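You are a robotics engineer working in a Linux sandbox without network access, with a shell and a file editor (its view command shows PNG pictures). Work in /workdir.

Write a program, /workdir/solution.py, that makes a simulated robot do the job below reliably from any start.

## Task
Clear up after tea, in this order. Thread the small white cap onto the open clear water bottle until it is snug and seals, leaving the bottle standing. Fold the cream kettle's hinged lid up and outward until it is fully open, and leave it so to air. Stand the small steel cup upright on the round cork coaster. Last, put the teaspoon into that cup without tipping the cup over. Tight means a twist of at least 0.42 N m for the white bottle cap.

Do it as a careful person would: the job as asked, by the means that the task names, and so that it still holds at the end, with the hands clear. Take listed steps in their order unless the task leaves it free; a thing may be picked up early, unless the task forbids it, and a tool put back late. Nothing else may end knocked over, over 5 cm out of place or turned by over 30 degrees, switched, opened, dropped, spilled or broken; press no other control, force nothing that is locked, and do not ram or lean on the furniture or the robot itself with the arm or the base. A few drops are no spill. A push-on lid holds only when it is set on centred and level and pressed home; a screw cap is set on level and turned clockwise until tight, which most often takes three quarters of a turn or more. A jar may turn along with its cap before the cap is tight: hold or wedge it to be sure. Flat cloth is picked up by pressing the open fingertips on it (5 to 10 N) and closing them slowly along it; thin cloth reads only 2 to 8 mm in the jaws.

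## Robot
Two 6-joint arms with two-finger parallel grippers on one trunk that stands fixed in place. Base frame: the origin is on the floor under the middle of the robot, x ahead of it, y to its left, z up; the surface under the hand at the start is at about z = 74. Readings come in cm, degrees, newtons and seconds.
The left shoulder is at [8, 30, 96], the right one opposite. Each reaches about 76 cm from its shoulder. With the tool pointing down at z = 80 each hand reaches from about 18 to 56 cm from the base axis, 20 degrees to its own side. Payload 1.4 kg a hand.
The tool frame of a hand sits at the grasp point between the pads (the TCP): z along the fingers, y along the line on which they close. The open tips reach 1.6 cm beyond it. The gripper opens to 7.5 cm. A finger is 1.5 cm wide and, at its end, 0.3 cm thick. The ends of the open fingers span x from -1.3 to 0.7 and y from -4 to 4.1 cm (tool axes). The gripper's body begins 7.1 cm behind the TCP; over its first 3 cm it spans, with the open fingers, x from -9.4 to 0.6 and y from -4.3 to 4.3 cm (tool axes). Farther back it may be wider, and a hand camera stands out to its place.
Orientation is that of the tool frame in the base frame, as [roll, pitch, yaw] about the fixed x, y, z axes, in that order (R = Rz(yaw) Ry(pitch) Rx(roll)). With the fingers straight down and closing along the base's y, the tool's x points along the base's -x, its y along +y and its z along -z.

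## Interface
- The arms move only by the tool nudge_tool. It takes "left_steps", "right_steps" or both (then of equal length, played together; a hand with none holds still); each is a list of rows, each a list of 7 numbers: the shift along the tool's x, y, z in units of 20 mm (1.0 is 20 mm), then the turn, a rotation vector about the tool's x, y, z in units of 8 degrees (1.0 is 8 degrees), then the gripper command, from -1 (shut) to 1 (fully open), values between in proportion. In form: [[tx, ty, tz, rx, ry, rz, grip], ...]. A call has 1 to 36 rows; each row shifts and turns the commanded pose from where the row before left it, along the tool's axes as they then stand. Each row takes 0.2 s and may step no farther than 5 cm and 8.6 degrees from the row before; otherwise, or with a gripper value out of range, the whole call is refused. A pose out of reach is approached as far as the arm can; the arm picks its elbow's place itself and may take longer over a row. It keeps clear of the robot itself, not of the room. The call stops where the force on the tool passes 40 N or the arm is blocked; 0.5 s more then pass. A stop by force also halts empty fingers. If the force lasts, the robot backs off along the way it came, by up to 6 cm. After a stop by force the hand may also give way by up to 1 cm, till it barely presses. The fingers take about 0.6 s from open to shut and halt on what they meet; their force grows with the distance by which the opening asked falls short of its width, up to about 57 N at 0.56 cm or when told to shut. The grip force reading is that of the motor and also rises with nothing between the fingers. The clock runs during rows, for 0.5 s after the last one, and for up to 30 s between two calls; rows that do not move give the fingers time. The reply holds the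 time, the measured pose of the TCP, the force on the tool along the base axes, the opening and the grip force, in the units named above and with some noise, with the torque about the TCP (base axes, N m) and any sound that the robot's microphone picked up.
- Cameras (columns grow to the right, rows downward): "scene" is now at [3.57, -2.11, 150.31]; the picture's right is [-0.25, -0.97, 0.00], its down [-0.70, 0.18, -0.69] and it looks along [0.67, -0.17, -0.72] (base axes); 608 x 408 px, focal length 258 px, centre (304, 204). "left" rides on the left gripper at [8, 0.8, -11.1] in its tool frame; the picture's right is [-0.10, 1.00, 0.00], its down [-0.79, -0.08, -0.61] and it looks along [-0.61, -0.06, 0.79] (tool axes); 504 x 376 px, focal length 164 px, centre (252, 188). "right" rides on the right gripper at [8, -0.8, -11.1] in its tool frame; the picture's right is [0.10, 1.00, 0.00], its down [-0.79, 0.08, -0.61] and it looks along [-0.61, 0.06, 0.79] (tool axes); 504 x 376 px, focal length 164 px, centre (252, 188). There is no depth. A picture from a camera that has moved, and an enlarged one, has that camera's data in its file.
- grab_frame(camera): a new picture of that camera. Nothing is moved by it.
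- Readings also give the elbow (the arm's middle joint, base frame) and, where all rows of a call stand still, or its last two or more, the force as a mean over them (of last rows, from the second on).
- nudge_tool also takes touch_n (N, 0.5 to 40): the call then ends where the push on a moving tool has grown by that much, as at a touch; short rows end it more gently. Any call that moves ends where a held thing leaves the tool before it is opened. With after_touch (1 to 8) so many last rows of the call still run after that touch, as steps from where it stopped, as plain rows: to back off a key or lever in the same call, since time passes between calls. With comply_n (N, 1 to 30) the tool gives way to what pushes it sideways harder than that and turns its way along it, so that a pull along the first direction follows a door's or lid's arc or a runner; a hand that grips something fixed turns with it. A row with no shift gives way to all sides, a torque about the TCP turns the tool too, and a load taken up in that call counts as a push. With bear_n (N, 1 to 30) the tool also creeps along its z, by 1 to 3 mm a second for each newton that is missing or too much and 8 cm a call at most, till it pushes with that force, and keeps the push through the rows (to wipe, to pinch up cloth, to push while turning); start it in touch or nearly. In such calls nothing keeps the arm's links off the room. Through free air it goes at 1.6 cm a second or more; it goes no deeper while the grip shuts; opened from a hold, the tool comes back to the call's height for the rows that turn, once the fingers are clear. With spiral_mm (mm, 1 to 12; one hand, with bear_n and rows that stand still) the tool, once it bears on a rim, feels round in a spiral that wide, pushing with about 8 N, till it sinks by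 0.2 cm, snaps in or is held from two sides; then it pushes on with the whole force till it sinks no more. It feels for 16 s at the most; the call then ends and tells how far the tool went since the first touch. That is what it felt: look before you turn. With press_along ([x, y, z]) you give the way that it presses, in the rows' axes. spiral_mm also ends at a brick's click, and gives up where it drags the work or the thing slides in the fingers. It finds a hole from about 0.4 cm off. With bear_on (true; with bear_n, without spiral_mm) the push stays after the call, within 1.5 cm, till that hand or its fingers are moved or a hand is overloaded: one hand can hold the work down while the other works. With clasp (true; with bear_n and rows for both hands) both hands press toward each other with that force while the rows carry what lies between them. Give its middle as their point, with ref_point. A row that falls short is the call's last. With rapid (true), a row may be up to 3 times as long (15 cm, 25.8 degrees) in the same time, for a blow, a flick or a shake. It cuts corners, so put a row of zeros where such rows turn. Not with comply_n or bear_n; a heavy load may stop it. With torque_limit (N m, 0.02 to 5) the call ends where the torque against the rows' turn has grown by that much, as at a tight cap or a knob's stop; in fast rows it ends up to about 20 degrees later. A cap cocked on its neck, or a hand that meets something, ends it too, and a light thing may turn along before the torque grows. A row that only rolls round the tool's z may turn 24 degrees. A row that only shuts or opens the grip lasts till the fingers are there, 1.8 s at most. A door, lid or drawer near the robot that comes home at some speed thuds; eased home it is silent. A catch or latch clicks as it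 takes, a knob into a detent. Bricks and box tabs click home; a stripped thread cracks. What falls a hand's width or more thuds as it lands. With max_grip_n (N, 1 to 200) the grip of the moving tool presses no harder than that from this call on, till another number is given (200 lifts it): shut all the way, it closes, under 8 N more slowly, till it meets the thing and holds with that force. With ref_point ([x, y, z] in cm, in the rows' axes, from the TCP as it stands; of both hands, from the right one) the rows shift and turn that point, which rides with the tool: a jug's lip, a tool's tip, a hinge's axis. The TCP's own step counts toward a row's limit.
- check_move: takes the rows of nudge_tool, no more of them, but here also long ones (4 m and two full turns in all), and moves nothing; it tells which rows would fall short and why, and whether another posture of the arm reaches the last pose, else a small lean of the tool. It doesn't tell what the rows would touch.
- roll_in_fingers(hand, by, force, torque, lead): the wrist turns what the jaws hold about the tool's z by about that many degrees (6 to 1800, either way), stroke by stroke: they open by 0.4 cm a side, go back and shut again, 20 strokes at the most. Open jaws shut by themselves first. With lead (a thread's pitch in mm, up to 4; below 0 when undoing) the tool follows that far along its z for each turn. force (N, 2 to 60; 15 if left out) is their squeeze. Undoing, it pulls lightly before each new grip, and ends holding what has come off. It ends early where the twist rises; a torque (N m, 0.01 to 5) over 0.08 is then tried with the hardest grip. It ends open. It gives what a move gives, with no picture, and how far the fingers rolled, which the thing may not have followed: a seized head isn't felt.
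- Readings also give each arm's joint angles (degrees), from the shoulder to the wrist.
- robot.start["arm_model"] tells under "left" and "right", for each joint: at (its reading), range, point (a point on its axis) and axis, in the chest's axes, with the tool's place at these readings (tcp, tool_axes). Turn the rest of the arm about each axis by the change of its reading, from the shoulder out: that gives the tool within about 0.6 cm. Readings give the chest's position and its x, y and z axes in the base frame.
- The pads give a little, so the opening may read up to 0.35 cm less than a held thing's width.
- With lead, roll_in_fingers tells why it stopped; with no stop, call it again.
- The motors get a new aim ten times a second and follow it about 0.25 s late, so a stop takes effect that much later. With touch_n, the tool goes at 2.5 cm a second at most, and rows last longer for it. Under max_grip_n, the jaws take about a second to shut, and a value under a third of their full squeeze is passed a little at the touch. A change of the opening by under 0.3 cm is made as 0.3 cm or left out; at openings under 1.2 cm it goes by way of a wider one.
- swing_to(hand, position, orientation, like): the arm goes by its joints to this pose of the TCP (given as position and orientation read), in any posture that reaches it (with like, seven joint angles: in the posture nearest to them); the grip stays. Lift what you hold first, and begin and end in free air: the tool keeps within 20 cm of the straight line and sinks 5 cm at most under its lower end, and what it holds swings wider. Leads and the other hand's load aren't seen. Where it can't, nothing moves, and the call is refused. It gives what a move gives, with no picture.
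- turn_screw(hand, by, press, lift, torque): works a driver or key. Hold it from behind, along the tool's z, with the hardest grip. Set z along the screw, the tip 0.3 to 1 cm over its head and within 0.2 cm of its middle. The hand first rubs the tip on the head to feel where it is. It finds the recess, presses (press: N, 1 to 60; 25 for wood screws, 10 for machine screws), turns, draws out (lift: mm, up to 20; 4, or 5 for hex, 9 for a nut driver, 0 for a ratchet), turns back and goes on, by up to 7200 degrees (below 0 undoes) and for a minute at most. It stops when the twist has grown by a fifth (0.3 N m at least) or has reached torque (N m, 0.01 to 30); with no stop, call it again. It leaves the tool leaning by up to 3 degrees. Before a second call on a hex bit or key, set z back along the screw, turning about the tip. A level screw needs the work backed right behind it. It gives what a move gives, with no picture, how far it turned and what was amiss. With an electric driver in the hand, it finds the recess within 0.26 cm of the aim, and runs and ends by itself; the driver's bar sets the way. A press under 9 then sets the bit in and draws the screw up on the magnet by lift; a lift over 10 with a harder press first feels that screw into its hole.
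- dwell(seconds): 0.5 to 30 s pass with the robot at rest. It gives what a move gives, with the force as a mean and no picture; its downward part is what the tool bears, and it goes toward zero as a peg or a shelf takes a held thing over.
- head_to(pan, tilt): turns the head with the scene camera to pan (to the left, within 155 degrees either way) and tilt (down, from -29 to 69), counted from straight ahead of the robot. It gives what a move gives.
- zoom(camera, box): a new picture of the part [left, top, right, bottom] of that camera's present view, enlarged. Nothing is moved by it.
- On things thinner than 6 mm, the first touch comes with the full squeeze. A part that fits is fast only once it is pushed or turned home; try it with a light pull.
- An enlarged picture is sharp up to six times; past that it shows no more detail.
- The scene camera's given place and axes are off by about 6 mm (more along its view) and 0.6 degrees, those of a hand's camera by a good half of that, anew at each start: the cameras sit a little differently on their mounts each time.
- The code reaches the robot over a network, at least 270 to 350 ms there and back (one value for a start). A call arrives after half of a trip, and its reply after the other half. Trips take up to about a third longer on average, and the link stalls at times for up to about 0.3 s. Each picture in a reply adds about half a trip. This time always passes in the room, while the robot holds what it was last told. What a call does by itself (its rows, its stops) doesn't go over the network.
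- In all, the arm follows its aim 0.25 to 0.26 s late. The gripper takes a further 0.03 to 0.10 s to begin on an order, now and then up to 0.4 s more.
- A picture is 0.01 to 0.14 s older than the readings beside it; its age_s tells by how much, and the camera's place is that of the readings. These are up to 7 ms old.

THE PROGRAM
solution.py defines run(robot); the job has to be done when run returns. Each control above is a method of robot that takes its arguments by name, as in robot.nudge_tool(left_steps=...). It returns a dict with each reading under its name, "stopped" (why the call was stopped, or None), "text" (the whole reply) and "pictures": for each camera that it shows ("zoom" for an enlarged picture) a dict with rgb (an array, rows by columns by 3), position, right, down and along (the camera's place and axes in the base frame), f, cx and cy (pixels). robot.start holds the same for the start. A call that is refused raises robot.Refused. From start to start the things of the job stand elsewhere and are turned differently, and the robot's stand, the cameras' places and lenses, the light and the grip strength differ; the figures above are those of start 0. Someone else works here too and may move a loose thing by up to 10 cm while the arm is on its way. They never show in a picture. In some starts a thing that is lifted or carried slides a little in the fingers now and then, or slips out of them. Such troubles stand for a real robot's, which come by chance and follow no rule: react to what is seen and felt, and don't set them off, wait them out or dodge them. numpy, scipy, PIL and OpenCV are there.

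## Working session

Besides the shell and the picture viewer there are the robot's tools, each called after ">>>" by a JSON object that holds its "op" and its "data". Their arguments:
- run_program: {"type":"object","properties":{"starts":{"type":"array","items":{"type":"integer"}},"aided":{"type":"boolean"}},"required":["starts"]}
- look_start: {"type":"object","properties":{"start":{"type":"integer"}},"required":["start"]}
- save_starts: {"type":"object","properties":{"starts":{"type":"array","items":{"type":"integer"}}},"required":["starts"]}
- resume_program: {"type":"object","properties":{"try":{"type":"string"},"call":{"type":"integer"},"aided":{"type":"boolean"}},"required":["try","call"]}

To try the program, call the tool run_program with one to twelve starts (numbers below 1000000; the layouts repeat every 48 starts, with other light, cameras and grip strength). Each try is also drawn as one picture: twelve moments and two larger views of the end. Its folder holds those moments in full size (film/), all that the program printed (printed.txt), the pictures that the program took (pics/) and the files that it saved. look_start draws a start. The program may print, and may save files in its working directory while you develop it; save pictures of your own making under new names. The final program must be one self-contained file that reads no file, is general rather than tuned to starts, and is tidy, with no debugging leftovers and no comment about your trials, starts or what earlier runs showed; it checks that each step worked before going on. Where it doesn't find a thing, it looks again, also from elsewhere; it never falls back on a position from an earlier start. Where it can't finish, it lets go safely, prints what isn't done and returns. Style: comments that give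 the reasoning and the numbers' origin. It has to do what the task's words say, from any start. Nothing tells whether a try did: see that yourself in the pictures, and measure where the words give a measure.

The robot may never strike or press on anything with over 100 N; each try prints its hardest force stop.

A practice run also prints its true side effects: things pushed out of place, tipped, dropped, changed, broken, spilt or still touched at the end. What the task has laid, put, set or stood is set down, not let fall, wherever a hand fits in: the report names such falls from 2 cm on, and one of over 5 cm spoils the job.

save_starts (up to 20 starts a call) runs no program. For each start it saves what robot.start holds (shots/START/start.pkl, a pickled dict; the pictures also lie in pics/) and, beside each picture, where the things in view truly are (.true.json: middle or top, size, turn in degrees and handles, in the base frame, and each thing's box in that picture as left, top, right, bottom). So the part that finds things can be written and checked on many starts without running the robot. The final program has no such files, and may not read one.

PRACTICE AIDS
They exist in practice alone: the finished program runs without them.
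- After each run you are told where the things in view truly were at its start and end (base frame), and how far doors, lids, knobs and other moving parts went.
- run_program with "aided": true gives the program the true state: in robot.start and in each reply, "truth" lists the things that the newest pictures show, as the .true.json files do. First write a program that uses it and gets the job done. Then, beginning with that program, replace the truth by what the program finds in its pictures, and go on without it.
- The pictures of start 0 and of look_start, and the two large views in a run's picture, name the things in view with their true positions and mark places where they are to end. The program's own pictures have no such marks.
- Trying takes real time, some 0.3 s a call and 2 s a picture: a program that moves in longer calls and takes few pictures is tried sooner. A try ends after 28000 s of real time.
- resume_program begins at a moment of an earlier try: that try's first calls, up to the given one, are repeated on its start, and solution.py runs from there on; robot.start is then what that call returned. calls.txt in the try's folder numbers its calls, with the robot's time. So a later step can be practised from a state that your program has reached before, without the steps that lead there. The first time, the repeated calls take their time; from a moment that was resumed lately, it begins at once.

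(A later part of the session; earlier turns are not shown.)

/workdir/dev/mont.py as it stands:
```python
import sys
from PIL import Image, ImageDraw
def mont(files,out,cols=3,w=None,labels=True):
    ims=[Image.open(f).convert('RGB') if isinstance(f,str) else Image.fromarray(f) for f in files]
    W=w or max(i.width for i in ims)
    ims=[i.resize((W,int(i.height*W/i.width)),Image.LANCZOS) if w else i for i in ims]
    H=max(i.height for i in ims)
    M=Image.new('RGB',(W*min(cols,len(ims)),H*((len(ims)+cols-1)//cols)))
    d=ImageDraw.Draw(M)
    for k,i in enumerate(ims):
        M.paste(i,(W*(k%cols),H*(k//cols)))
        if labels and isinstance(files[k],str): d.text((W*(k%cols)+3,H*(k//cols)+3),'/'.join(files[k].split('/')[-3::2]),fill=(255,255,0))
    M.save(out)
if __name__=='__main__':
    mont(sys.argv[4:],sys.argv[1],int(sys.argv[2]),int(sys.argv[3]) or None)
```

```bash
cd /workdir; cat > dev/src/00_head.py <<'E'
"""Clear up after tea: cap the bottle, open the kettle, cup on coaster, spoon in cup.

Lengths are in cm in the base frame; angles are in degrees unless a line says otherwise.
"""
import cv2
import numpy as np
from scipy.optimize import least_squares
from scipy.sparse.csgraph import dijkstra
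from scipy.spatial.transform import Rotation

E
cat > dev/src/10_geometry.py <<'E'

# ---------------------------------------------------------------------------- geometry

TABLE = 74.0
UP = np.array([0.0, 0.0, 1.0])
SIDE = {"left": 1.0, "right": -1.0}
OTHER = {"left": "right", "right": "left"}


def about(axis, angle):
    """Rotation matrices about coordinate axis 0, 1 or 2; angle may be an array."""
    angle = np.radians(angle)
    i, j = (axis + 1) % 3, (axis + 2) % 3
    R = np.zeros(np.shape(angle) + (3, 3))
    R[..., axis, axis] = 1
    R[..., i, i] = R[..., j, j] = np.cos(angle)
    R[..., j, i] = np.sin(angle)
    R[..., i, j] = -np.sin(angle)
    return R


def turned(vector):
    """Rotation matrix of a rotation vector."""
    return Rotation.from_rotvec(vector, degrees=True).as_matrix()


def turn_of(R):
    """Rotation vector of a rotation matrix."""
    return Rotation.from_matrix(R).as_rotvec(degrees=True)


def aim(heading, lean=0.0, bank=0.0):
    """Tool axes with the fingers down, tipped toward `heading` by `lean` and sideways by `bank`.

    Without bank the jaws close along a level line, across the heading.
    """
    return about(2, heading) @ about(0, bank) @ about(1, 180 - np.asarray(lean, float))


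def level(heading):
    """Level unit vectors that point along the headings."""
    return about(2, heading)[..., 0]


def bearing(vector):
    return np.degrees(np.arctan2(vector[..., 1], vector[..., 0]))


def wrap(angle):
    return (angle + 180) % 360 - 180


def ramp(value, zero, one):
    """0 at `zero`, 1 at `one`, straight in between."""
    return np.clip((value - zero) / (one - zero), 0, 1)


def grid(*values):
    """All combinations of the values, as one flat array for each."""
    return [v.ravel().astype(float) for v in np.meshgrid(*values, indexing="ij")]


class Pose:
    """A frame (or an array of frames): origin p and axes R."""

    def __init__(self, p, R):
        self.p, self.R = np.asarray(p, float), np.asarray(R, float)

    def __matmul__(self, other):
        return Pose(self.at(other.p), self.R @ other.R)

    def __getitem__(self, index):
        return Pose(np.broadcast_to(self.p, self.R.shape[:-1])[index], self.R[index])

    def at(self, local):
        """Where a point given in this frame lies."""
        return self.p + (self.R @ np.asarray(local, float)[..., None])[..., 0]

    def inverse(self):
        back = np.swapaxes(self.R, -1, -2)
        return Pose(-(back @ self.p[..., None])[..., 0], back)

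    def shifted(self, by):
        return Pose(self.p + by, self.R)

    def corrected(self, error):
        """Shifted by error[:3] and turned about its origin by the rotation vector error[3:]."""
        return Pose(self.p + error[:3], turned(error[3:]) @ self.R)

    def error_to(self, other):
        return np.r_[other.p - self.p, turn_of(other.R @ self.R.T)]

    def swung(self, pivot, R):
        """Turned by R about the point `pivot`."""
        return Pose(pivot + (R @ (self.p - pivot)[..., None])[..., 0], R @ self.R)


def placing(local, point, R):
    """The pose with axes R that puts its own point `local` on `point`."""
    return Pose(point - R @ np.asarray(local, float), R)

E
cat > dev/src/20_arm.py <<'E'

# ---------------------------------------------------------------------------- arm model

# Link lengths and joint ranges as in robot.start["arm_model"]. The joints used here are heading,
# shoulder, elbow, wrist pitch, wrist yaw (0 is straight) and roll.
ARM_BASE = {hand: np.array([6.0, 30.0 * side, 96.0]) for hand, side in SIDE.items()}
SHOULDER, UPPER_ARM, WRIST = 2.0, 26.4, 7.4
FOREARM = np.array([-6.0, 0.0, 24.5])
HAND = np.array([4.4, 0.0, 16.6])
ELBOW_STRAIGHT = np.degrees(np.arctan2(-FOREARM[0], FOREARM[2]))
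JOINT_LOW = np.array([-140, -88, ELBOW_STRAIGHT, -88, -88, -118])
JOINT_HIGH = np.array([140, 118, 175, 88, 88, 118])
OPEN = 7.5


def links(hand, q):
    """Shoulder, elbow, wrist pitch point, wrist yaw frame and tool frame at the joint angles q."""
    q = np.asarray(q, float)
    plane = about(2, q[..., 0])
    shoulder = ARM_BASE[hand] + SHOULDER * plane[..., 0]
    elbow = shoulder + UPPER_ARM * (plane @ about(1, q[..., 1]))[..., 2]
    wrist = elbow + plane @ about(1, q[..., 1] + q[..., 2]) @ FOREARM
    R = plane @ about(1, q[..., 1] + q[..., 2] + q[..., 3])
    yaw = Pose(wrist + WRIST * R[..., 2], R)
    R = R @ about(0, q[..., 4]) @ about(2, q[..., 5])
    return shoulder, elbow, wrist, yaw, Pose(yaw.p + R @ HAND, R)


def forward(hand, q):
    return links(hand, q)[-1]


def inverse(hand, tool):
    """Joint angles (elbow up) for tool poses. Out of reach, the elbow angle leaves its range."""
    centre = tool.p - tool.R @ HAND - ARM_BASE[hand]
    heading = bearing(centre)
    M = about(2, -heading) @ tool.R
    pitch = np.arctan2(M[..., 0, 2], M[..., 2, 2]) % (2 * np.pi)
    out = np.hypot(centre[..., 0], centre[..., 1]) - SHOULDER - WRIST * np.sin(pitch)
    up = centre[..., 2] - WRIST * np.cos(pitch)
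    fore = np.linalg.norm(FOREARM)
    cosine = (out ** 2 + up ** 2 - UPPER_ARM ** 2 - fore ** 2) / (2 * UPPER_ARM * fore)
    bend = np.sign(1 - cosine) * np.arccos(np.clip(1 - np.abs(1 - cosine), -1, 1))
    shoulder = np.degrees(np.arctan2(out, up) - np.arctan2(fore * np.sin(bend), UPPER_ARM + fore * np.cos(bend)))
    elbow = np.degrees(bend) + ELBOW_STRAIGHT
    return np.stack([heading, shoulder, elbow, np.degrees(pitch) - shoulder - elbow,
                     -np.degrees(np.arcsin(np.clip(M[..., 1, 2], -1, 1))),
                     np.degrees(np.arctan2(M[..., 1, 0], M[..., 1, 1]))], -1)


def slack(q):
    """Degrees left to the nearest end of a joint's range."""
    return np.minimum(q - JOINT_LOW, JOINT_HIGH - q).min(-1)


# The hand as balls (x, y, z, radius in tool axes), from the given outline and from side views.
# A finger's y counts outward from its pad.
FINGER_BALLS = np.array([[-0.3, 0.2, 0.9, 0.7], [-0.5, 0.5, -0.6, 1.0], [-1.2, 0.9, -2.4, 1.5],
                         [-2.3, 1.4, -4.8, 2.2], [-1.6, 1.6, -7.8, 2.2], [-6.4, 1.2, -8.4, 2.4]])
PALM_BALLS = np.array([[-2.2, 0, -9.0, 3.0], [-6.6, 0, -9.0, 3.0], [-4.4, 0, -12.5, 3.3], [-4.4, 0, -16.6, 3.5],
                       [1.0, 0, -12.5, 1.3], [3.5, 0, -12.3, 1.3], [6.0, 0, -12.1, 1.3], [8.6, 0, -11.9, 2.1]])


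def arm_balls(hand, q, gap, load=None):
    """Middles and radii of balls that cover an arm; `load` adds balls that ride with the tool."""
    shoulder, elbow, wrist, yaw, tool = links(hand, q)
    finger = FINGER_BALLS + [0, gap / 2, 0, 0]
    riding = np.vstack([finger, finger * [1, -1, 1, 1], PALM_BALLS] + ([] if load is None else [load]))
    along = [wrist + (elbow - wrist) * t for t in (0, 0.2, 0.4, 0.6, 0.8, 1)]
    along += [elbow + (shoulder - elbow) * t for t in (0.25, 0.5, 0.75, 1)]
    along += [yaw.at([-6.3, 0, 0]), yaw.at([-5.5, 0, -4.0])]  # the wrist yaw motor
    radii = [4.3, 4, 4, 4, 4.5, 5.5, 4.5, 4.5, 4.5, 5.5, 4.0, 3.5]
    middles = tool.p[..., None, :] + riding[:, :3] @ np.swapaxes(tool.R, -1, -2)
    return np.concatenate([middles, np.stack(along, -2)], -2), np.r_[riding[:, 3], radii]


def clearance(balls, posts, other_arm, table=True):
    """Least gap from the balls to upright cylinders (x, y, radius, top), the other arm and the table."""
    middles, radii = balls
    gaps = np.linalg.norm(middles[..., None, :] - other_arm[0], axis=-1) - other_arm[1]
    gap = gaps.min(-1) - 1.0  # the robot refuses to come very near itself
    for x, y, radius, top in posts:
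        aside = np.hypot(middles[..., 0] - x, middles[..., 1] - y) - radius
        above = middles[..., 2] - top
        outside = np.hypot(np.maximum(aside, 0), np.maximum(above, 0))
        gap = np.minimum(gap, outside + np.minimum(np.maximum(aside, above), 0))
    if table:
        gap = np.minimum(gap, middles[..., 2] - TABLE)
    return (gap - radii).min(-1)

E
cat > dev/src/30_view.py <<'E'

# ---------------------------------------------------------------------------- pictures

class View:
    """A picture with its camera pose (axes: right, down, along)."""

    def __init__(self, picture):
        self.rgb = np.asarray(picture["rgb"])
        self.f = picture["f"]
        self.centre = np.array([picture["cx"], picture["cy"]])
        axes = np.column_stack([picture["right"], picture["down"], picture["along"]])
        self.given = self.pose = Pose(picture["position"], Rotation.from_matrix(axes).as_matrix())
        self.size = np.array(self.rgb.shape[1::-1])
        self.seen = np.ones(self.rgb.shape[:2], np.float32)  # 0 where the robot is in the way
        # Ratios of the colours don't change in shadow; the 6 tames the grain in dark places.
        log = np.log(cv2.GaussianBlur(self.rgb.astype(np.float32), (0, 0), 0.7) + 6)
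        self.tint = np.dstack([log[..., 0] - log[..., 1], log[..., 1] - log[..., 2], log[..., 1]])
        reddish = self.tint[(self.tint[..., 0] > 0.6) & (self.tint[..., 2] > 2.8)]
        self.wood_tint = np.median(reddish, 0) if len(reddish) > 500 else np.array([0.85, 0.6, 3.7], np.float32)

    def project(self, points, pose=None):
        pose = pose or self.pose
        local = (np.asarray(points) - pose.p) @ pose.R
        pixels = self.centre + self.f * local[..., :2] / np.maximum(local[..., 2:], 0.5)
        return np.where(local[..., 2:] > 0.5, pixels, -1e4)

    def hit(self, pixels, height, pose=None):
        """Where the rays through the pixels meet a level plane."""
        pose = pose or self.pose
        flat = (np.asarray(pixels, float) - self.centre) / self.f
        rays = np.concatenate([flat, np.ones_like(flat[..., :1])], -1) @ pose.R.T
        return pose.p + rays * (height - pose.p[2]) / np.minimum(rays[..., 2:], -1e-3)

    def colours(self):
        """How well each pixel fits each material, 0 to 1.

        Red, yellow and light are counted from the table's own colour, which takes out the camera's
        cast. Typical values: cork -0.5, -0.1, 0.8; cream -0.6, -0.3, 0.9; steel -0.7, -0.45, 0.1;
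        lid -0.8, -0.5, 0.4; bottle -0.8, -0.55, 1.1; cap -0.8, -0.55, 1.7.
        """
        red, yellow, light = np.moveaxis(self.tint - self.wood_tint, -1, 0)
        wood = ramp(red, -0.45, -0.22)
        grey = ramp(red, -0.4, -0.6) * ramp(yellow, -0.22, -0.38)
        return {"wood": wood, "other": 1 - wood, "grey": grey,
                "cork": ramp(red, -0.22, -0.36) * ramp(red, -0.75, -0.62) * ramp(yellow, -0.38, -0.24),
                "cream": ramp(red, -0.35, -0.5) * ramp(yellow, -0.52, -0.43) * ramp(light, 0.0, 0.4),
                "dark": grey * ramp(light, 1.3, 0.8),
                "clear": grey * ramp(yellow, -0.35, -0.47) * ramp(light, 0.2, 0.6),
                "white": grey * ramp(light, 0.9, 1.4)}


def sample(image, pixels):
    """The image's values at the pixels (any shape of array), 0 outside it."""
    flat = np.asarray(pixels, np.float32).reshape(-1, 2) - 0.5
    rows = np.pad(flat, ((0, -len(flat) % 512), (0, 0))).reshape(-1, 512, 2)
    values = cv2.remap(np.asarray(image, np.float32), rows, None, cv2.INTER_LINEAR)
    return values.ravel()[:len(flat)].reshape(np.shape(pixels)[:-1])


def blur(image, sigma):
    return cv2.GaussianBlur(image, (0, 0), sigma)


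# The table top as a chart of 2.5 mm cells.
CELL = 0.25
CHART = np.stack(np.meshgrid(np.arange(12, 92, CELL), np.arange(-60, 60, CELL), [TABLE], indexing="ij"), -1)[:, :, 0]


def grain(view, pose=None):
    """The wood grain that a view shows, laid on the chart, and the cells where it shows it."""
    pixels = view.project(CHART, pose)
    bare = cv2.erode((view.colours()["wood"] * view.seen > 0.5).astype(np.uint8), np.ones((3, 3), np.uint8))
    shown = (sample(bare, pixels) > 0.99).astype(np.float32)
    light = sample(np.log(view.rgb[..., :2].sum(-1, dtype=np.float32) + 10), pixels)

    def mean(values, sigma):
        return blur(values * shown, sigma) / (blur(shown, sigma) + 1e-4)

    streaks = (mean(light, 0.8) - mean(light, 3.5)) * shown
    return np.clip(streaks / (np.sqrt(mean(streaks ** 2, 6)) + 2e-3), -2.5, 2.5), shown


def match_grain(chart, view, pose, half, reach):
    """Pixels of a view and the table points that they show, found by correlating patches of grain."""
    known, known_shown = chart
    streaks, shown = grain(view, pose)
    box = (2 * half + 1,) * 2
    usable = (cv2.blur(shown, box) > 0.8) & (cv2.blur(known_shown, box) > 0.6)
    edge = half + reach
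    pixels, points = [], []
    for i, j in np.argwhere(usable[edge:-edge:10, edge:-edge:10]) * 10 + edge:
        fit = cv2.matchTemplate(known[i - edge:i + edge + 1, j - edge:j + edge + 1],
                                streaks[i - half:i + half + 1, j - half:j + half + 1], cv2.TM_CCORR_NORMED)
        a, b = np.unravel_index(fit.argmax(), fit.shape)
        if min(a, b) > 0 and max(a, b) < 2 * reach and fit[a, b] > 0.4:
            tops = [0.5 * (v[0] - v[2]) / min(v[0] - 2 * v[1] + v[2], -1e-6)
                    for v in (fit[a - 1:a + 2, b], fit[a, b - 1:b + 2])]
            pixels.append(view.project(CHART[i, j], pose))
            points.append(CHART[i, j] + CELL * np.array([a - reach + tops[0], b - reach + tops[1], 0]))
    return np.reshape(pixels, (-1, 2)), np.reshape(points, (-1, 3))


def register(chart, view, rough):
    """A camera's true pose from the grain, with the matches that agree; None if too few do.

    `rough` is for a pose that may be off by several degrees, which is up to 6 cm on the table.
    """
    rounds = [(14, 26, (2.0, 1.0, 0.5))] * rough + [(14, 8, (0.5, 0.2)), (12, 3, (0.1,))]
    spread = np.array([2, 2, 2, 6, 6, 6]) * (1.0 if rough else 0.25)
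    error = np.zeros(6)
    for half, reach, scales in rounds:
        pixels, points = match_grain(chart, view, view.pose.corrected(error), half, reach)
        if len(pixels) < 25:
            return None

        def misses(e):
            return (view.hit(pixels, TABLE, view.pose.corrected(e)) - points)[:, :2]

        for scale in scales:
            error = least_squares(lambda e: np.r_[misses(e).ravel(), scale * e / spread], error,
                                  loss="cauchy", f_scale=scale).x
    good = np.linalg.norm(misses(error), axis=1) < 0.15
    if good.sum() < 25 or good.mean() < 0.5:
        return None
    return view.pose.corrected(error), pixels[good], points[good]

E
cat > dev/lib.py <<'E'
"""loads the source parts into one namespace for offline tests"""
import glob,pickle,sys,time,json
import numpy as np
np.set_printoptions(suppress=True,linewidth=170,precision=2)
for _f in sorted(glob.glob('/workdir/dev/src/[0-8]*.py')): exec(compile(open(_f).read(),_f,'exec'))
sys.path.insert(0,'/workdir/dev')
from mont import mont
def readpose(r,h): return Pose(r[h+'_position'],Rotation.from_euler('xyz',r[h+'_orientation'],degrees=True).as_matrix())
E
cat > dev/an1.py <<'E'
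from lib import *
for run in ('007_start0','007_start2'):
    D=pickle.load(open(f'/workdir/runs/{run}/rec.pkl','rb'))['rec']
    Vs=[View(d['P']) for d in D if d['tag'] in('map','mapz','tile')]; S=Vs[0]
    def chart(e):
        G=[(grain(v,v.given.corrected(e)),v.f**2) for v in Vs]; W=sum(g[1]*w for g,w in G)
        return (sum(g[0]*g[1]*w for g,w in G)/(W+1)).astype(np.float32),(W>0).astype(np.float32)
    ch=chart(np.zeros(6)); obs=[]
    for d in D:
        if d['tag']!='cal': continue
        v=View(d['P']); o=register(ch,v,True)
        if o is None or len(o[1])<90: continue
        k=np.linspace(0,len(o[1])-1,50).astype(int); obs.append((d,v,o[0],o[1][k],S.project(o[2][k])))
    # known points
    kp=[]
    for d in D:
        if d['tag'] in('coaster','white bottle cap','steel cup'):
            t=d['truth'][d['tag']]; X=np.r_[t['centre'][:2],t['foot_top_z'][1]-(0.3 if d['tag']=='coaster' else .8 if 'cap' in d['tag'] else 0)]; v=View(d['P'])
            m=cv2.morphologyEx(np.uint8(v.colours()['cork' if d['tag']=='coaster' else 'other']>.5),cv2.MORPH_CLOSE,np.ones((5,5)))
            m=cv2.morphologyEx(m,cv2.MORPH_OPEN,np.ones((9,9)))
            n,lab,st,ce=cv2.connectedComponentsWithStats(m)
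            k=min((i for i in range(1,n) if st[i,4]>1500),key=lambda i:np.linalg.norm(ce[i]-[304,204]))
            kp.append((v,np.argwhere(lab==k)[::7,::-1]+.5,X))
    def views(e):
        out=[]
        for d,v,p,uv,s in obs:
            X=S.hit(s,TABLE,S.given.corrected(e)); x=np.zeros(6)
            for it in range(3):
                f=lambda x:(v.hit(uv,TABLE,p.corrected(x))-X)[:,:2].ravel(); r=f(x)
                Jm=np.array([(f(x+1e-3*u)-r)/1e-3 for u in np.eye(6)]).T; x=x-np.linalg.lstsq(Jm,r,rcond=None)[0]
            out.append((p.corrected(x),f(x)))
        return out
    f=lambda e:np.r_[np.concatenate([o[1] for o in views(e)])/.1,np.concatenate([(v.hit(uv,X[2],v.given.corrected(e)).mean(0)-X)[:2] for v,uv,X in kp])/.04,e/.8]
    sol=least_squares(f,np.zeros(6),diff_step=None,max_nfev=6); e=sol.x
    print(run,'scene err',e,'kp',sol.fun[-12:-6]*.04,'rms',sol.fun[:-12].std()*.1)
    out=[]
    for (d,v,*_),(p,_) in zip(obs,views(e)):
        h=d['cam']; rd=readpose(d['r'],h); out.append((h,rd,rd.inverse()@v.given,p))
    pickle.dump(out,open(f'/workdir/dev/{run}.pkl','wb'))
    print('mount',out[0][2].p,out[1][2].p,out[-1][2].p, 'q check',inverse('left',out[2][1]),D[13]['r']['left_joint angles'])
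E
cd dev; time python3 an1.py
```

```text
007_start0 scene err [ 0.29 -0.09  0.7   0.09 -0.29  1.03] kp [ 0.02 -0.03 -0.04  0.01  0.02  0.02] rms 0.042072933876037145
mount [  7.91   0.85 -11.09] [  7.88   0.9  -11.08] [  8.13  -0.83 -11.04] q check [-5.9  21.23 82.42 76.86  0.14 53.5 ] [5.9, 21.2, 0.0, 82.4, 76.9, 89.8, -53.6]
007_start2 scene err [-0.28  0.3   0.79 -0.   -0.05  0.12] kp [ 0.01 -0.03 -0.04  0.01  0.03  0.02] rms 0.03847744616793053
mount [  7.88   0.88 -11.1 ] [  7.9    0.88 -11.1 ] [  8.17  -0.79 -11.05] q check [-5.95 21.92 81.18 77.72  0.23 53.65] [5.9, 21.9, 0.0, 81.2, 77.7, 89.8, -53.7]
real	0m15.973s
user	0m16.552s
sys	0m0.659s
```

```bash
cd /workdir/dev; cat > an2.py <<'E'
from lib import *
def grav(h,q):
    sh,el,wr,yaw,tool=links(h,q); ay=about(2,q[0])[:,1]
    coms=[(sh+el)/2,(el+wr)/2,yaw.at([-4,0,-3]),tool.at([-3.5,0,-10])]; ms=[1.4,1.0,0.5,0.8]; first=[1,2,3,5]
    pts=[sh,sh,el,wr,yaw.p,yaw.p]; axs=[UP,ay,ay,ay,yaw.R[:,0],tool.R[:,2]]
    tau=np.zeros(6)
    for c,m,f in zip(coms,ms,first):
        for j in range(f+1): tau[j]+=axs[j]@np.cross((c-pts[j])/100,[0,0,-9.81*m])
    return tau
for run in ('007_start0','007_start2'):
  O=pickle.load(open(run+'.pkl','rb'))
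  for h in('left','right'):
    o=[x for x in O if x[0]==h]; Q=np.array([inverse(h,x[1]) for x in o]); T=np.array([grav(h,q) for q in Q])
    for mode in (0,1):
        sig=np.r_[[4]*6,[.3]*3,[.4]*3,[1. if mode else 1e-4]*6]
        f=lambda y:np.r_[np.concatenate([(forward(h,q+y[:6]+y[12:]*t)@x[2].corrected(y[6:12])).error_to(x[3])/[.1,.1,.1,.2,.2,.2] for q,t,x in zip(Q,T,o)]),y/sig]
        s=least_squares(f,np.zeros(18),x_scale=sig); y=s.x
        print(run,h,'rms',(s.fun[:-18].reshape(-1,6)*[.1,.1,.1,.2,.2,.2]).std(0),'off',y[:6],'mount',y[6:12],'sag',y[12:])
    if run=='007_start2':
      for q,t,x in zip(Q,T,o): print('  ',q.round(),'tau',t[1:].round(1),'dq',inverse(h,x[3]@x[2].corrected(y[6:12]).inverse())-q)
E
python3 an2.py
```

```text
007_start0 left rms [0.1  0.14 0.19 0.19 0.13 0.17] off [-1.28 -1.61  2.19 -2.93 -1.82  2.03] mount [-0.05 -0.04  0.12 -0.06 -0.05  0.03] sag [ 0.  0.  0.  0. -0. -0.]
007_start0 left rms [0.09 0.15 0.12 0.19 0.18 0.17] off [-1.29 -2.65  2.43 -2.74 -1.84  2.02] mount [-0.08 -0.04  0.26 -0.04 -0.08  0.03] sag [-0.    0.14 -0.08  0.66 -0.35 -0.  ]
007_start0 right rms [0.13 0.23 0.2  0.29 0.14 0.12] off [ 0.32 -1.93  2.48 -3.21  0.7   2.43] mount [ 0.09  0.04 -0.29 -0.19 -0.14 -0.  ] sag [-0.  0.  0.  0. -0. -0.]
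007_start0 right rms [0.13 0.23 0.13 0.26 0.18 0.12] off [ 0.34 -2.95  2.59 -3.08  0.7   2.45] mount [ 0.06  0.03 -0.16 -0.19 -0.14  0.  ] sag [ 0.    0.13 -0.05  0.81 -0.26 -0.  ]
007_start2 left rms [0.07 0.13 0.12 0.27 0.18 0.14] off [ 0.59 -1.22  1.76 -2.29  2.03  1.96] mount [-0.04 -0.41  0.01 -0.08 -0.26  0.17] sag [-0.  0.  0.  0. -0.  0.]
007_start2 left rms [0.06 0.14 0.07 0.25 0.13 0.14] off [ 0.59 -2.02  1.71 -2.16  2.01  1.96] mount [-0.06 -0.41  0.12 -0.06 -0.3   0.17] sag [-0.    0.1  -0.01  0.69 -0.33  0.  ]
   [ 20.  -1. 108.  73.   0.   5.] tau [4.5 4.6 0.1 0.  0. ] dq [ 1.07 -1.4   1.59 -2.    2.5   2.58]
   [ 0. 24. 78. 78.  1.  0.] tau [ 7.7  4.6  0.1 -0.   0. ] dq [ 0.82 -1.55  2.14 -2.41  2.09  2.1 ]
   [-6. 22. 81. 78.  0. 54.] tau [7.5 4.6 0.1 0.1 0. ] dq [ 0.78 -1.38  1.95 -2.16  2.1   2.03]
   [  6.  20.  83.  77.  -0. -53.] tau [ 7.3  4.6  0.2 -0.1  0. ] dq [ 0.66 -1.38  1.85 -2.13  2.15  2.22]
   [-34.  28.  69.  83.  -0.  -5.] tau [ 8.2  4.6  0.1 -0.  -0. ] dq [ 0.18 -1.09  1.95 -2.31  1.38  1.41]
   [-26.  38.  49.  73.  -0.  -0.] tau [ 9.6  4.8  0.6  0.  -0. ] dq [ 0.05 -1.22  2.08 -2.06  1.42  1.77]
   [-10.  -1. 104.  47.  -5.  -8.] tau [ 5.1  5.2  0.8  0.  -0. ] dq [ 0.06 -1.36  1.37 -1.5   1.59  1.7 ]
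   [  0.   6. 100.  73.  -0.   0.] tau [ 5.4  4.6  0.1  0.  -0. ] dq [ 0.43 -1.41  1.46 -1.82  1.99  1.9 ]
   [  0.  15. 120.  44.  -0.   0.] tau [ 6.   3.9  0.1  0.  -0. ] dq [ 0.55 -1.44  1.54 -1.84  1.9   1.83]
   [ -0.  24. 125.  31.  -0.   0.] tau [6.4 3.2 0.1 0.  0. ] dq [ 0.73 -1.39  1.69 -2.1   1.99  2.  ]
   [ -0.  16. 121.  44.  -0.  -0.] tau [ 6.   3.8  0.1  0.  -0. ] dq [ 0.61 -1.4   1.69 -2.18  2.03  1.98]
   [ -9.   9. 128.  43.   0.  70.] tau [ 5.1  3.9  0.2  0.1 -0. ] dq [ 0.63 -1.46  1.66 -1.93  1.95  1.83]
   [  9.   9. 128.  42.  -0. -70.] tau [ 5.1  3.9  0.2 -0.1  0. ] dq [ 0.88 -1.46  1.7  -2.11  2.28  2.46]
   [  0.  15. 121.  44.   0.  -1.] tau [ 5.9  3.9  0.1 -0.   0. ] dq [ 0.7  -1.49  1.64 -1.95  1.99  1.85]
   [  0.  -3. 138.  15.   0.   0.] tau [ 4.2  4.5  0.8  0.  -0. ] dq [ 0.86 -1.59  1.39 -1.39  2.1   2.09]
   [ 0. 34. 93. 68.  0.  0.] tau [ 8.2  3.9 -0.2 -0.   0. ] dq [ 0.81 -1.49  2.17 -2.89  2.04  2.03]
   [ 19.   1. 107.  73.  -0.   4.] tau [ 4.7  4.6  0.1  0.  -0. ] dq [ 0.91 -1.35  1.34 -1.79  2.37  2.36]
007_start2 right rms [0.14 0.2  0.2  0.22 0.16 0.14] off [-0.31 -1.86  2.17 -2.9  -1.29 -0.35] mount [-0.01  0.3  -0.01 -0.38 -0.16 -0.13] sag [-0.  0.  0.  0. -0. -0.]
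007_start2 right rms [0.14 0.2  0.12 0.2  0.17 0.14] off [-0.31 -2.88  2.44 -2.7  -1.26 -0.35] mount [-0.04  0.3   0.15 -0.41 -0.21 -0.13] sag [-0.    0.13 -0.1   0.92 -0.56 -0.  ]
   [-20.  -1. 107.  73.  -0.  -5.] tau [ 4.5  4.6  0.1 -0.  -0. ] dq [-1.12 -1.85  1.33 -2.11 -1.64 -1.24]
   [-0. 24. 78. 78. -0. -0.] tau [ 7.7  4.6  0.1  0.  -0. ] dq [-0.52 -2.48  2.97 -3.21 -1.26 -0.39]
   [-6. 22. 82. 77. -0. 54.] tau [7.5 4.6 0.1 0.1 0. ] dq [-0.62 -1.85  2.08 -2.66 -1.49 -0.77]
   [  6.  20.  83.  77.   0. -53.] tau [ 7.3  4.6  0.2 -0.1 -0. ] dq [-0.38 -2.31  2.62 -2.91 -1.27 -0.24]
   [34. 27. 70. 82.  0.  4.] tau [8.1 4.6 0.1 0.  0. ] dq [ 0.51 -1.95  2.57 -2.94 -0.74  0.59]
   [26. 37. 50. 73.  0.  1.] tau [ 9.6  4.8  0.6 -0.   0. ] dq [ 0.42 -2.85  4.36 -3.66 -0.65  0.11]
   [ 10.  -1. 104.  47.   5.   9.] tau [ 5.1  5.2  0.8 -0.  -0. ] dq [-0.01 -2.09  1.53 -1.74 -1.16 -0.2 ]
   [ -0.   6. 101.  74.   0.  -0.] tau [ 5.3  4.6  0.1 -0.   0. ] dq [-0.23 -2.06  1.76 -2.34 -1.24 -0.36]
   [ -0.  15. 119.  45.   0.  -0.] tau [ 6.   3.9  0.1 -0.   0. ] dq [-0.46 -2.24  2.15 -2.63 -1.19 -0.37]
   [  0.  24. 126.  30.   0.  -0.] tau [ 6.4  3.2  0.1 -0.   0. ] dq [-0.63 -2.02  2.27 -2.9  -1.25 -0.59]
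   [  0.  16. 121.  43.   0.   0.] tau [ 6.   3.8  0.1 -0.   0. ] dq [-0.61 -2.06  2.07 -2.68 -1.24 -0.51]
   [ -9.   9. 128.  42.  -1.  70.] tau [ 5.1  3.9  0.2  0.1 -0. ] dq [-0.75 -2.02  1.64 -2.17 -1.44 -0.87]
   [  9.   9. 128.  43.  -0. -70.] tau [ 5.1  3.9  0.2 -0.1  0. ] dq [-0.16 -2.41  2.03 -2.18 -1.    0.07]
   [  1.  15. 121.  44.   0.  -0.] tau [ 5.9  3.9  0.1 -0.   0. ] dq [-0.34 -2.05  1.95 -2.48 -1.38 -0.53]
   [  0.  -3. 139.  15.   0.   0.] tau [ 4.2  4.5  0.8 -0.   0. ] dq [-0.36 -2.46  1.61 -1.58 -1.47 -0.53]
   [-0. 34. 92. 68.  0.  0.] tau [ 8.3  3.9 -0.2 -0.   0. ] dq [-0.3  -2.01  2.75 -3.73 -1.3  -0.43]
   [-20.   0. 107.  73.   0.  -5.] tau [ 4.6  4.6  0.1 -0.   0. ] dq [-1.17 -1.85  1.42 -2.25 -1.6  -1.24]
```

```bash
cd /workdir/dev; cat > an3.py <<'E'
exec(open('an2.py').read().split('for run in')[0])
for run in ('007_start0','007_start2'):
  O=pickle.load(open(run+'.pkl','rb'))
  for h in('left','right'):
    o=[x for x in O if x[0]==h]; Q=np.array([inverse(h,x[1]) for x in o]); T=np.array([grav(h,q) for q in Q])
    for base,sag,gain in ((1,0,0),(1,1,0),(0,1,1),(1,1,1)):
        sig=np.r_[[4]*6,[.3]*3,[.4]*3,[1. if sag else 1e-4]*6,[1. if base else 1e-4]*6,[3. if gain else 1e-4]*6]
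        def cam(y,q,t,x):
            B=Pose(ARM_BASE[h],np.eye(3)); return B.corrected(y[18:24])@B.inverse()@forward(h,q+y[:6]+y[12:18]*t+y[24:30]*(q-[0,15,100,60,0,0])/100)@x[2].corrected(y[6:12])
        f=lambda y:np.r_[np.concatenate([cam(y,q,t,x).error_to(x[3])/[.1,.1,.1,.2,.2,.2] for q,t,x in zip(Q,T,o)]),y/sig]
        s=least_squares(f,np.zeros(30),x_scale=sig,max_nfev=8); y=s.x
        print(run[-1],h[0],'rms',(s.fun[:-30].reshape(-1,6)*[.1,.1,.1,.2,.2,.2]).std(0),'off',y[:6].round(1),*(['sag',y[13:17]] if sag else []),*(['base',y[18:24]] if base else []),*(['gain',y[24:].round(1)] if gain else []))
E
python3 an3.py
```

```text
0 l rms [0.04 0.06 0.04 0.06 0.15 0.16] off [-0.3  0.2  0.  -2.7 -1.7  3. ] base [-0.93 -0.51  0.06  0.03  0.02 -0.02]
0 l rms [0.04 0.06 0.03 0.06 0.08 0.16] off [-0.4 -0.  -0.2 -2.8 -1.8  2.9] sag [0.02 0.08 0.4  0.  ] base [-0.9  -0.49  0.22 -0.05  0.02 -0.02]
0 l rms [0.1  0.12 0.12 0.18 0.17 0.19] off [-1.3 -2.8  2.4 -2.7 -1.8  2. ] sag [ 0.17 -0.11  0.74 -0.32] gain [ 0.7 -0.4  0.2  0.2  0.8 -0.4]
0 l rms [0.03 0.06 0.03 0.05 0.07 0.13] off [-0.3  0.6 -0.  -3.  -1.8  2.9] sag [-0.06  0.04  0.51 -0.02] base [-0.92 -0.51  0.25 -0.03 -0.01 -0.02] gain [-0.2  0.6 -0.2  0.2 -1.6 -0.3]
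0 r rms [0.04 0.06 0.05 0.06 0.15 0.11] off [ 0.2  1.   0.4 -3.   0.6  2.4] base [-0.93 -0.1   0.03 -0.05 -1.16  0.02]
0 r rms [0.05 0.06 0.03 0.05 0.08 0.12] off [ 0.3  0.7  0.2 -3.1  0.7  2.5] sag [0.03 0.09 0.48 0.1 ] base [-0.9  -0.11  0.22  0.05 -1.17  0.02]
0 r rms [0.06 0.16 0.12 0.25 0.19 0.28] off [ 0.2 -1.3  3.6 -3.5  0.7  2.4] sag [-0.09 -0.22  0.8  -0.31] gain [ 1.7  1.1 -1.4 -0.4  0.8 -0.5]
0 r rms [0.03 0.06 0.02 0.05 0.08 0.1 ] off [ 0.2  1.2  0.6 -3.2  0.7  2.4] sag [-0.03 -0.    0.47  0.1 ] base [-0.92 -0.07  0.18  0.04 -1.17  0.02] gain [-0.1  0.  -0.5 -0.2 -0.8 -0.2]
2 l rms [0.03 0.07 0.06 0.07 0.16 0.14] off [ 0.7  0.6  0.7 -2.   2.3  2.1] base [-0.43 -0.02 -0.05  0.25 -1.04  0.05]
2 l rms [0.03 0.07 0.05 0.06 0.09 0.14] off [ 0.7  0.3  0.7 -2.1  2.2  2. ] sag [0.03 0.04 0.55 0.12] base [-0.38  0.01  0.12  0.15 -1.07  0.04]
2 l rms [0.04 0.1  0.07 0.24 0.14 0.18] off [ 0.6 -1.6  2.3 -2.3  2.   2. ] sag [ 0.06 -0.13  0.71 -0.32] gain [ 0.9 -0.2 -0.6 -0.2  1.  -0.4]
2 l rms [0.02 0.07 0.05 0.06 0.09 0.11] off [ 0.7  0.6  0.9 -2.2  2.2  2.1] sag [ 0.   -0.03  0.58  0.13] base [-0.4  -0.02  0.1   0.16 -1.08  0.04] gain [-0.2 -0.1 -0.3 -0.  -0.6 -0.3]
2 r rms [0.04 0.05 0.06 0.08 0.15 0.13] off [-0.2  0.6  0.1 -2.6 -1.5 -0.2] base [-0.87 -0.2  -0.02 -0.19 -0.84 -0.01]
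2 r rms [0.04 0.05 0.04 0.07 0.08 0.13] off [-0.2  0.3  0.2 -2.7 -1.4 -0.2] sag [ 0.03  0.01  0.57 -0.19] base [-0.82 -0.22  0.13 -0.09 -0.87 -0.01]
2 r rms [0.07 0.14 0.11 0.19 0.18 0.27] off [-0.4 -1.   3.3 -3.2 -1.3 -0.4] sag [-0.12 -0.25  0.91 -0.68] gain [ 1.7  1.6 -1.3 -0.4 -0.5 -0.5]
2 r rms [0.03 0.05 0.04 0.07 0.08 0.1 ] off [-0.2  0.6  0.5 -2.7 -1.4 -0.2] sag [ 0.01 -0.06  0.57 -0.2 ] base [-0.85 -0.19  0.1  -0.1  -0.88 -0.01] gain [-0.2 -0.2 -0.3 -0.1 -1.1 -0.2]
```

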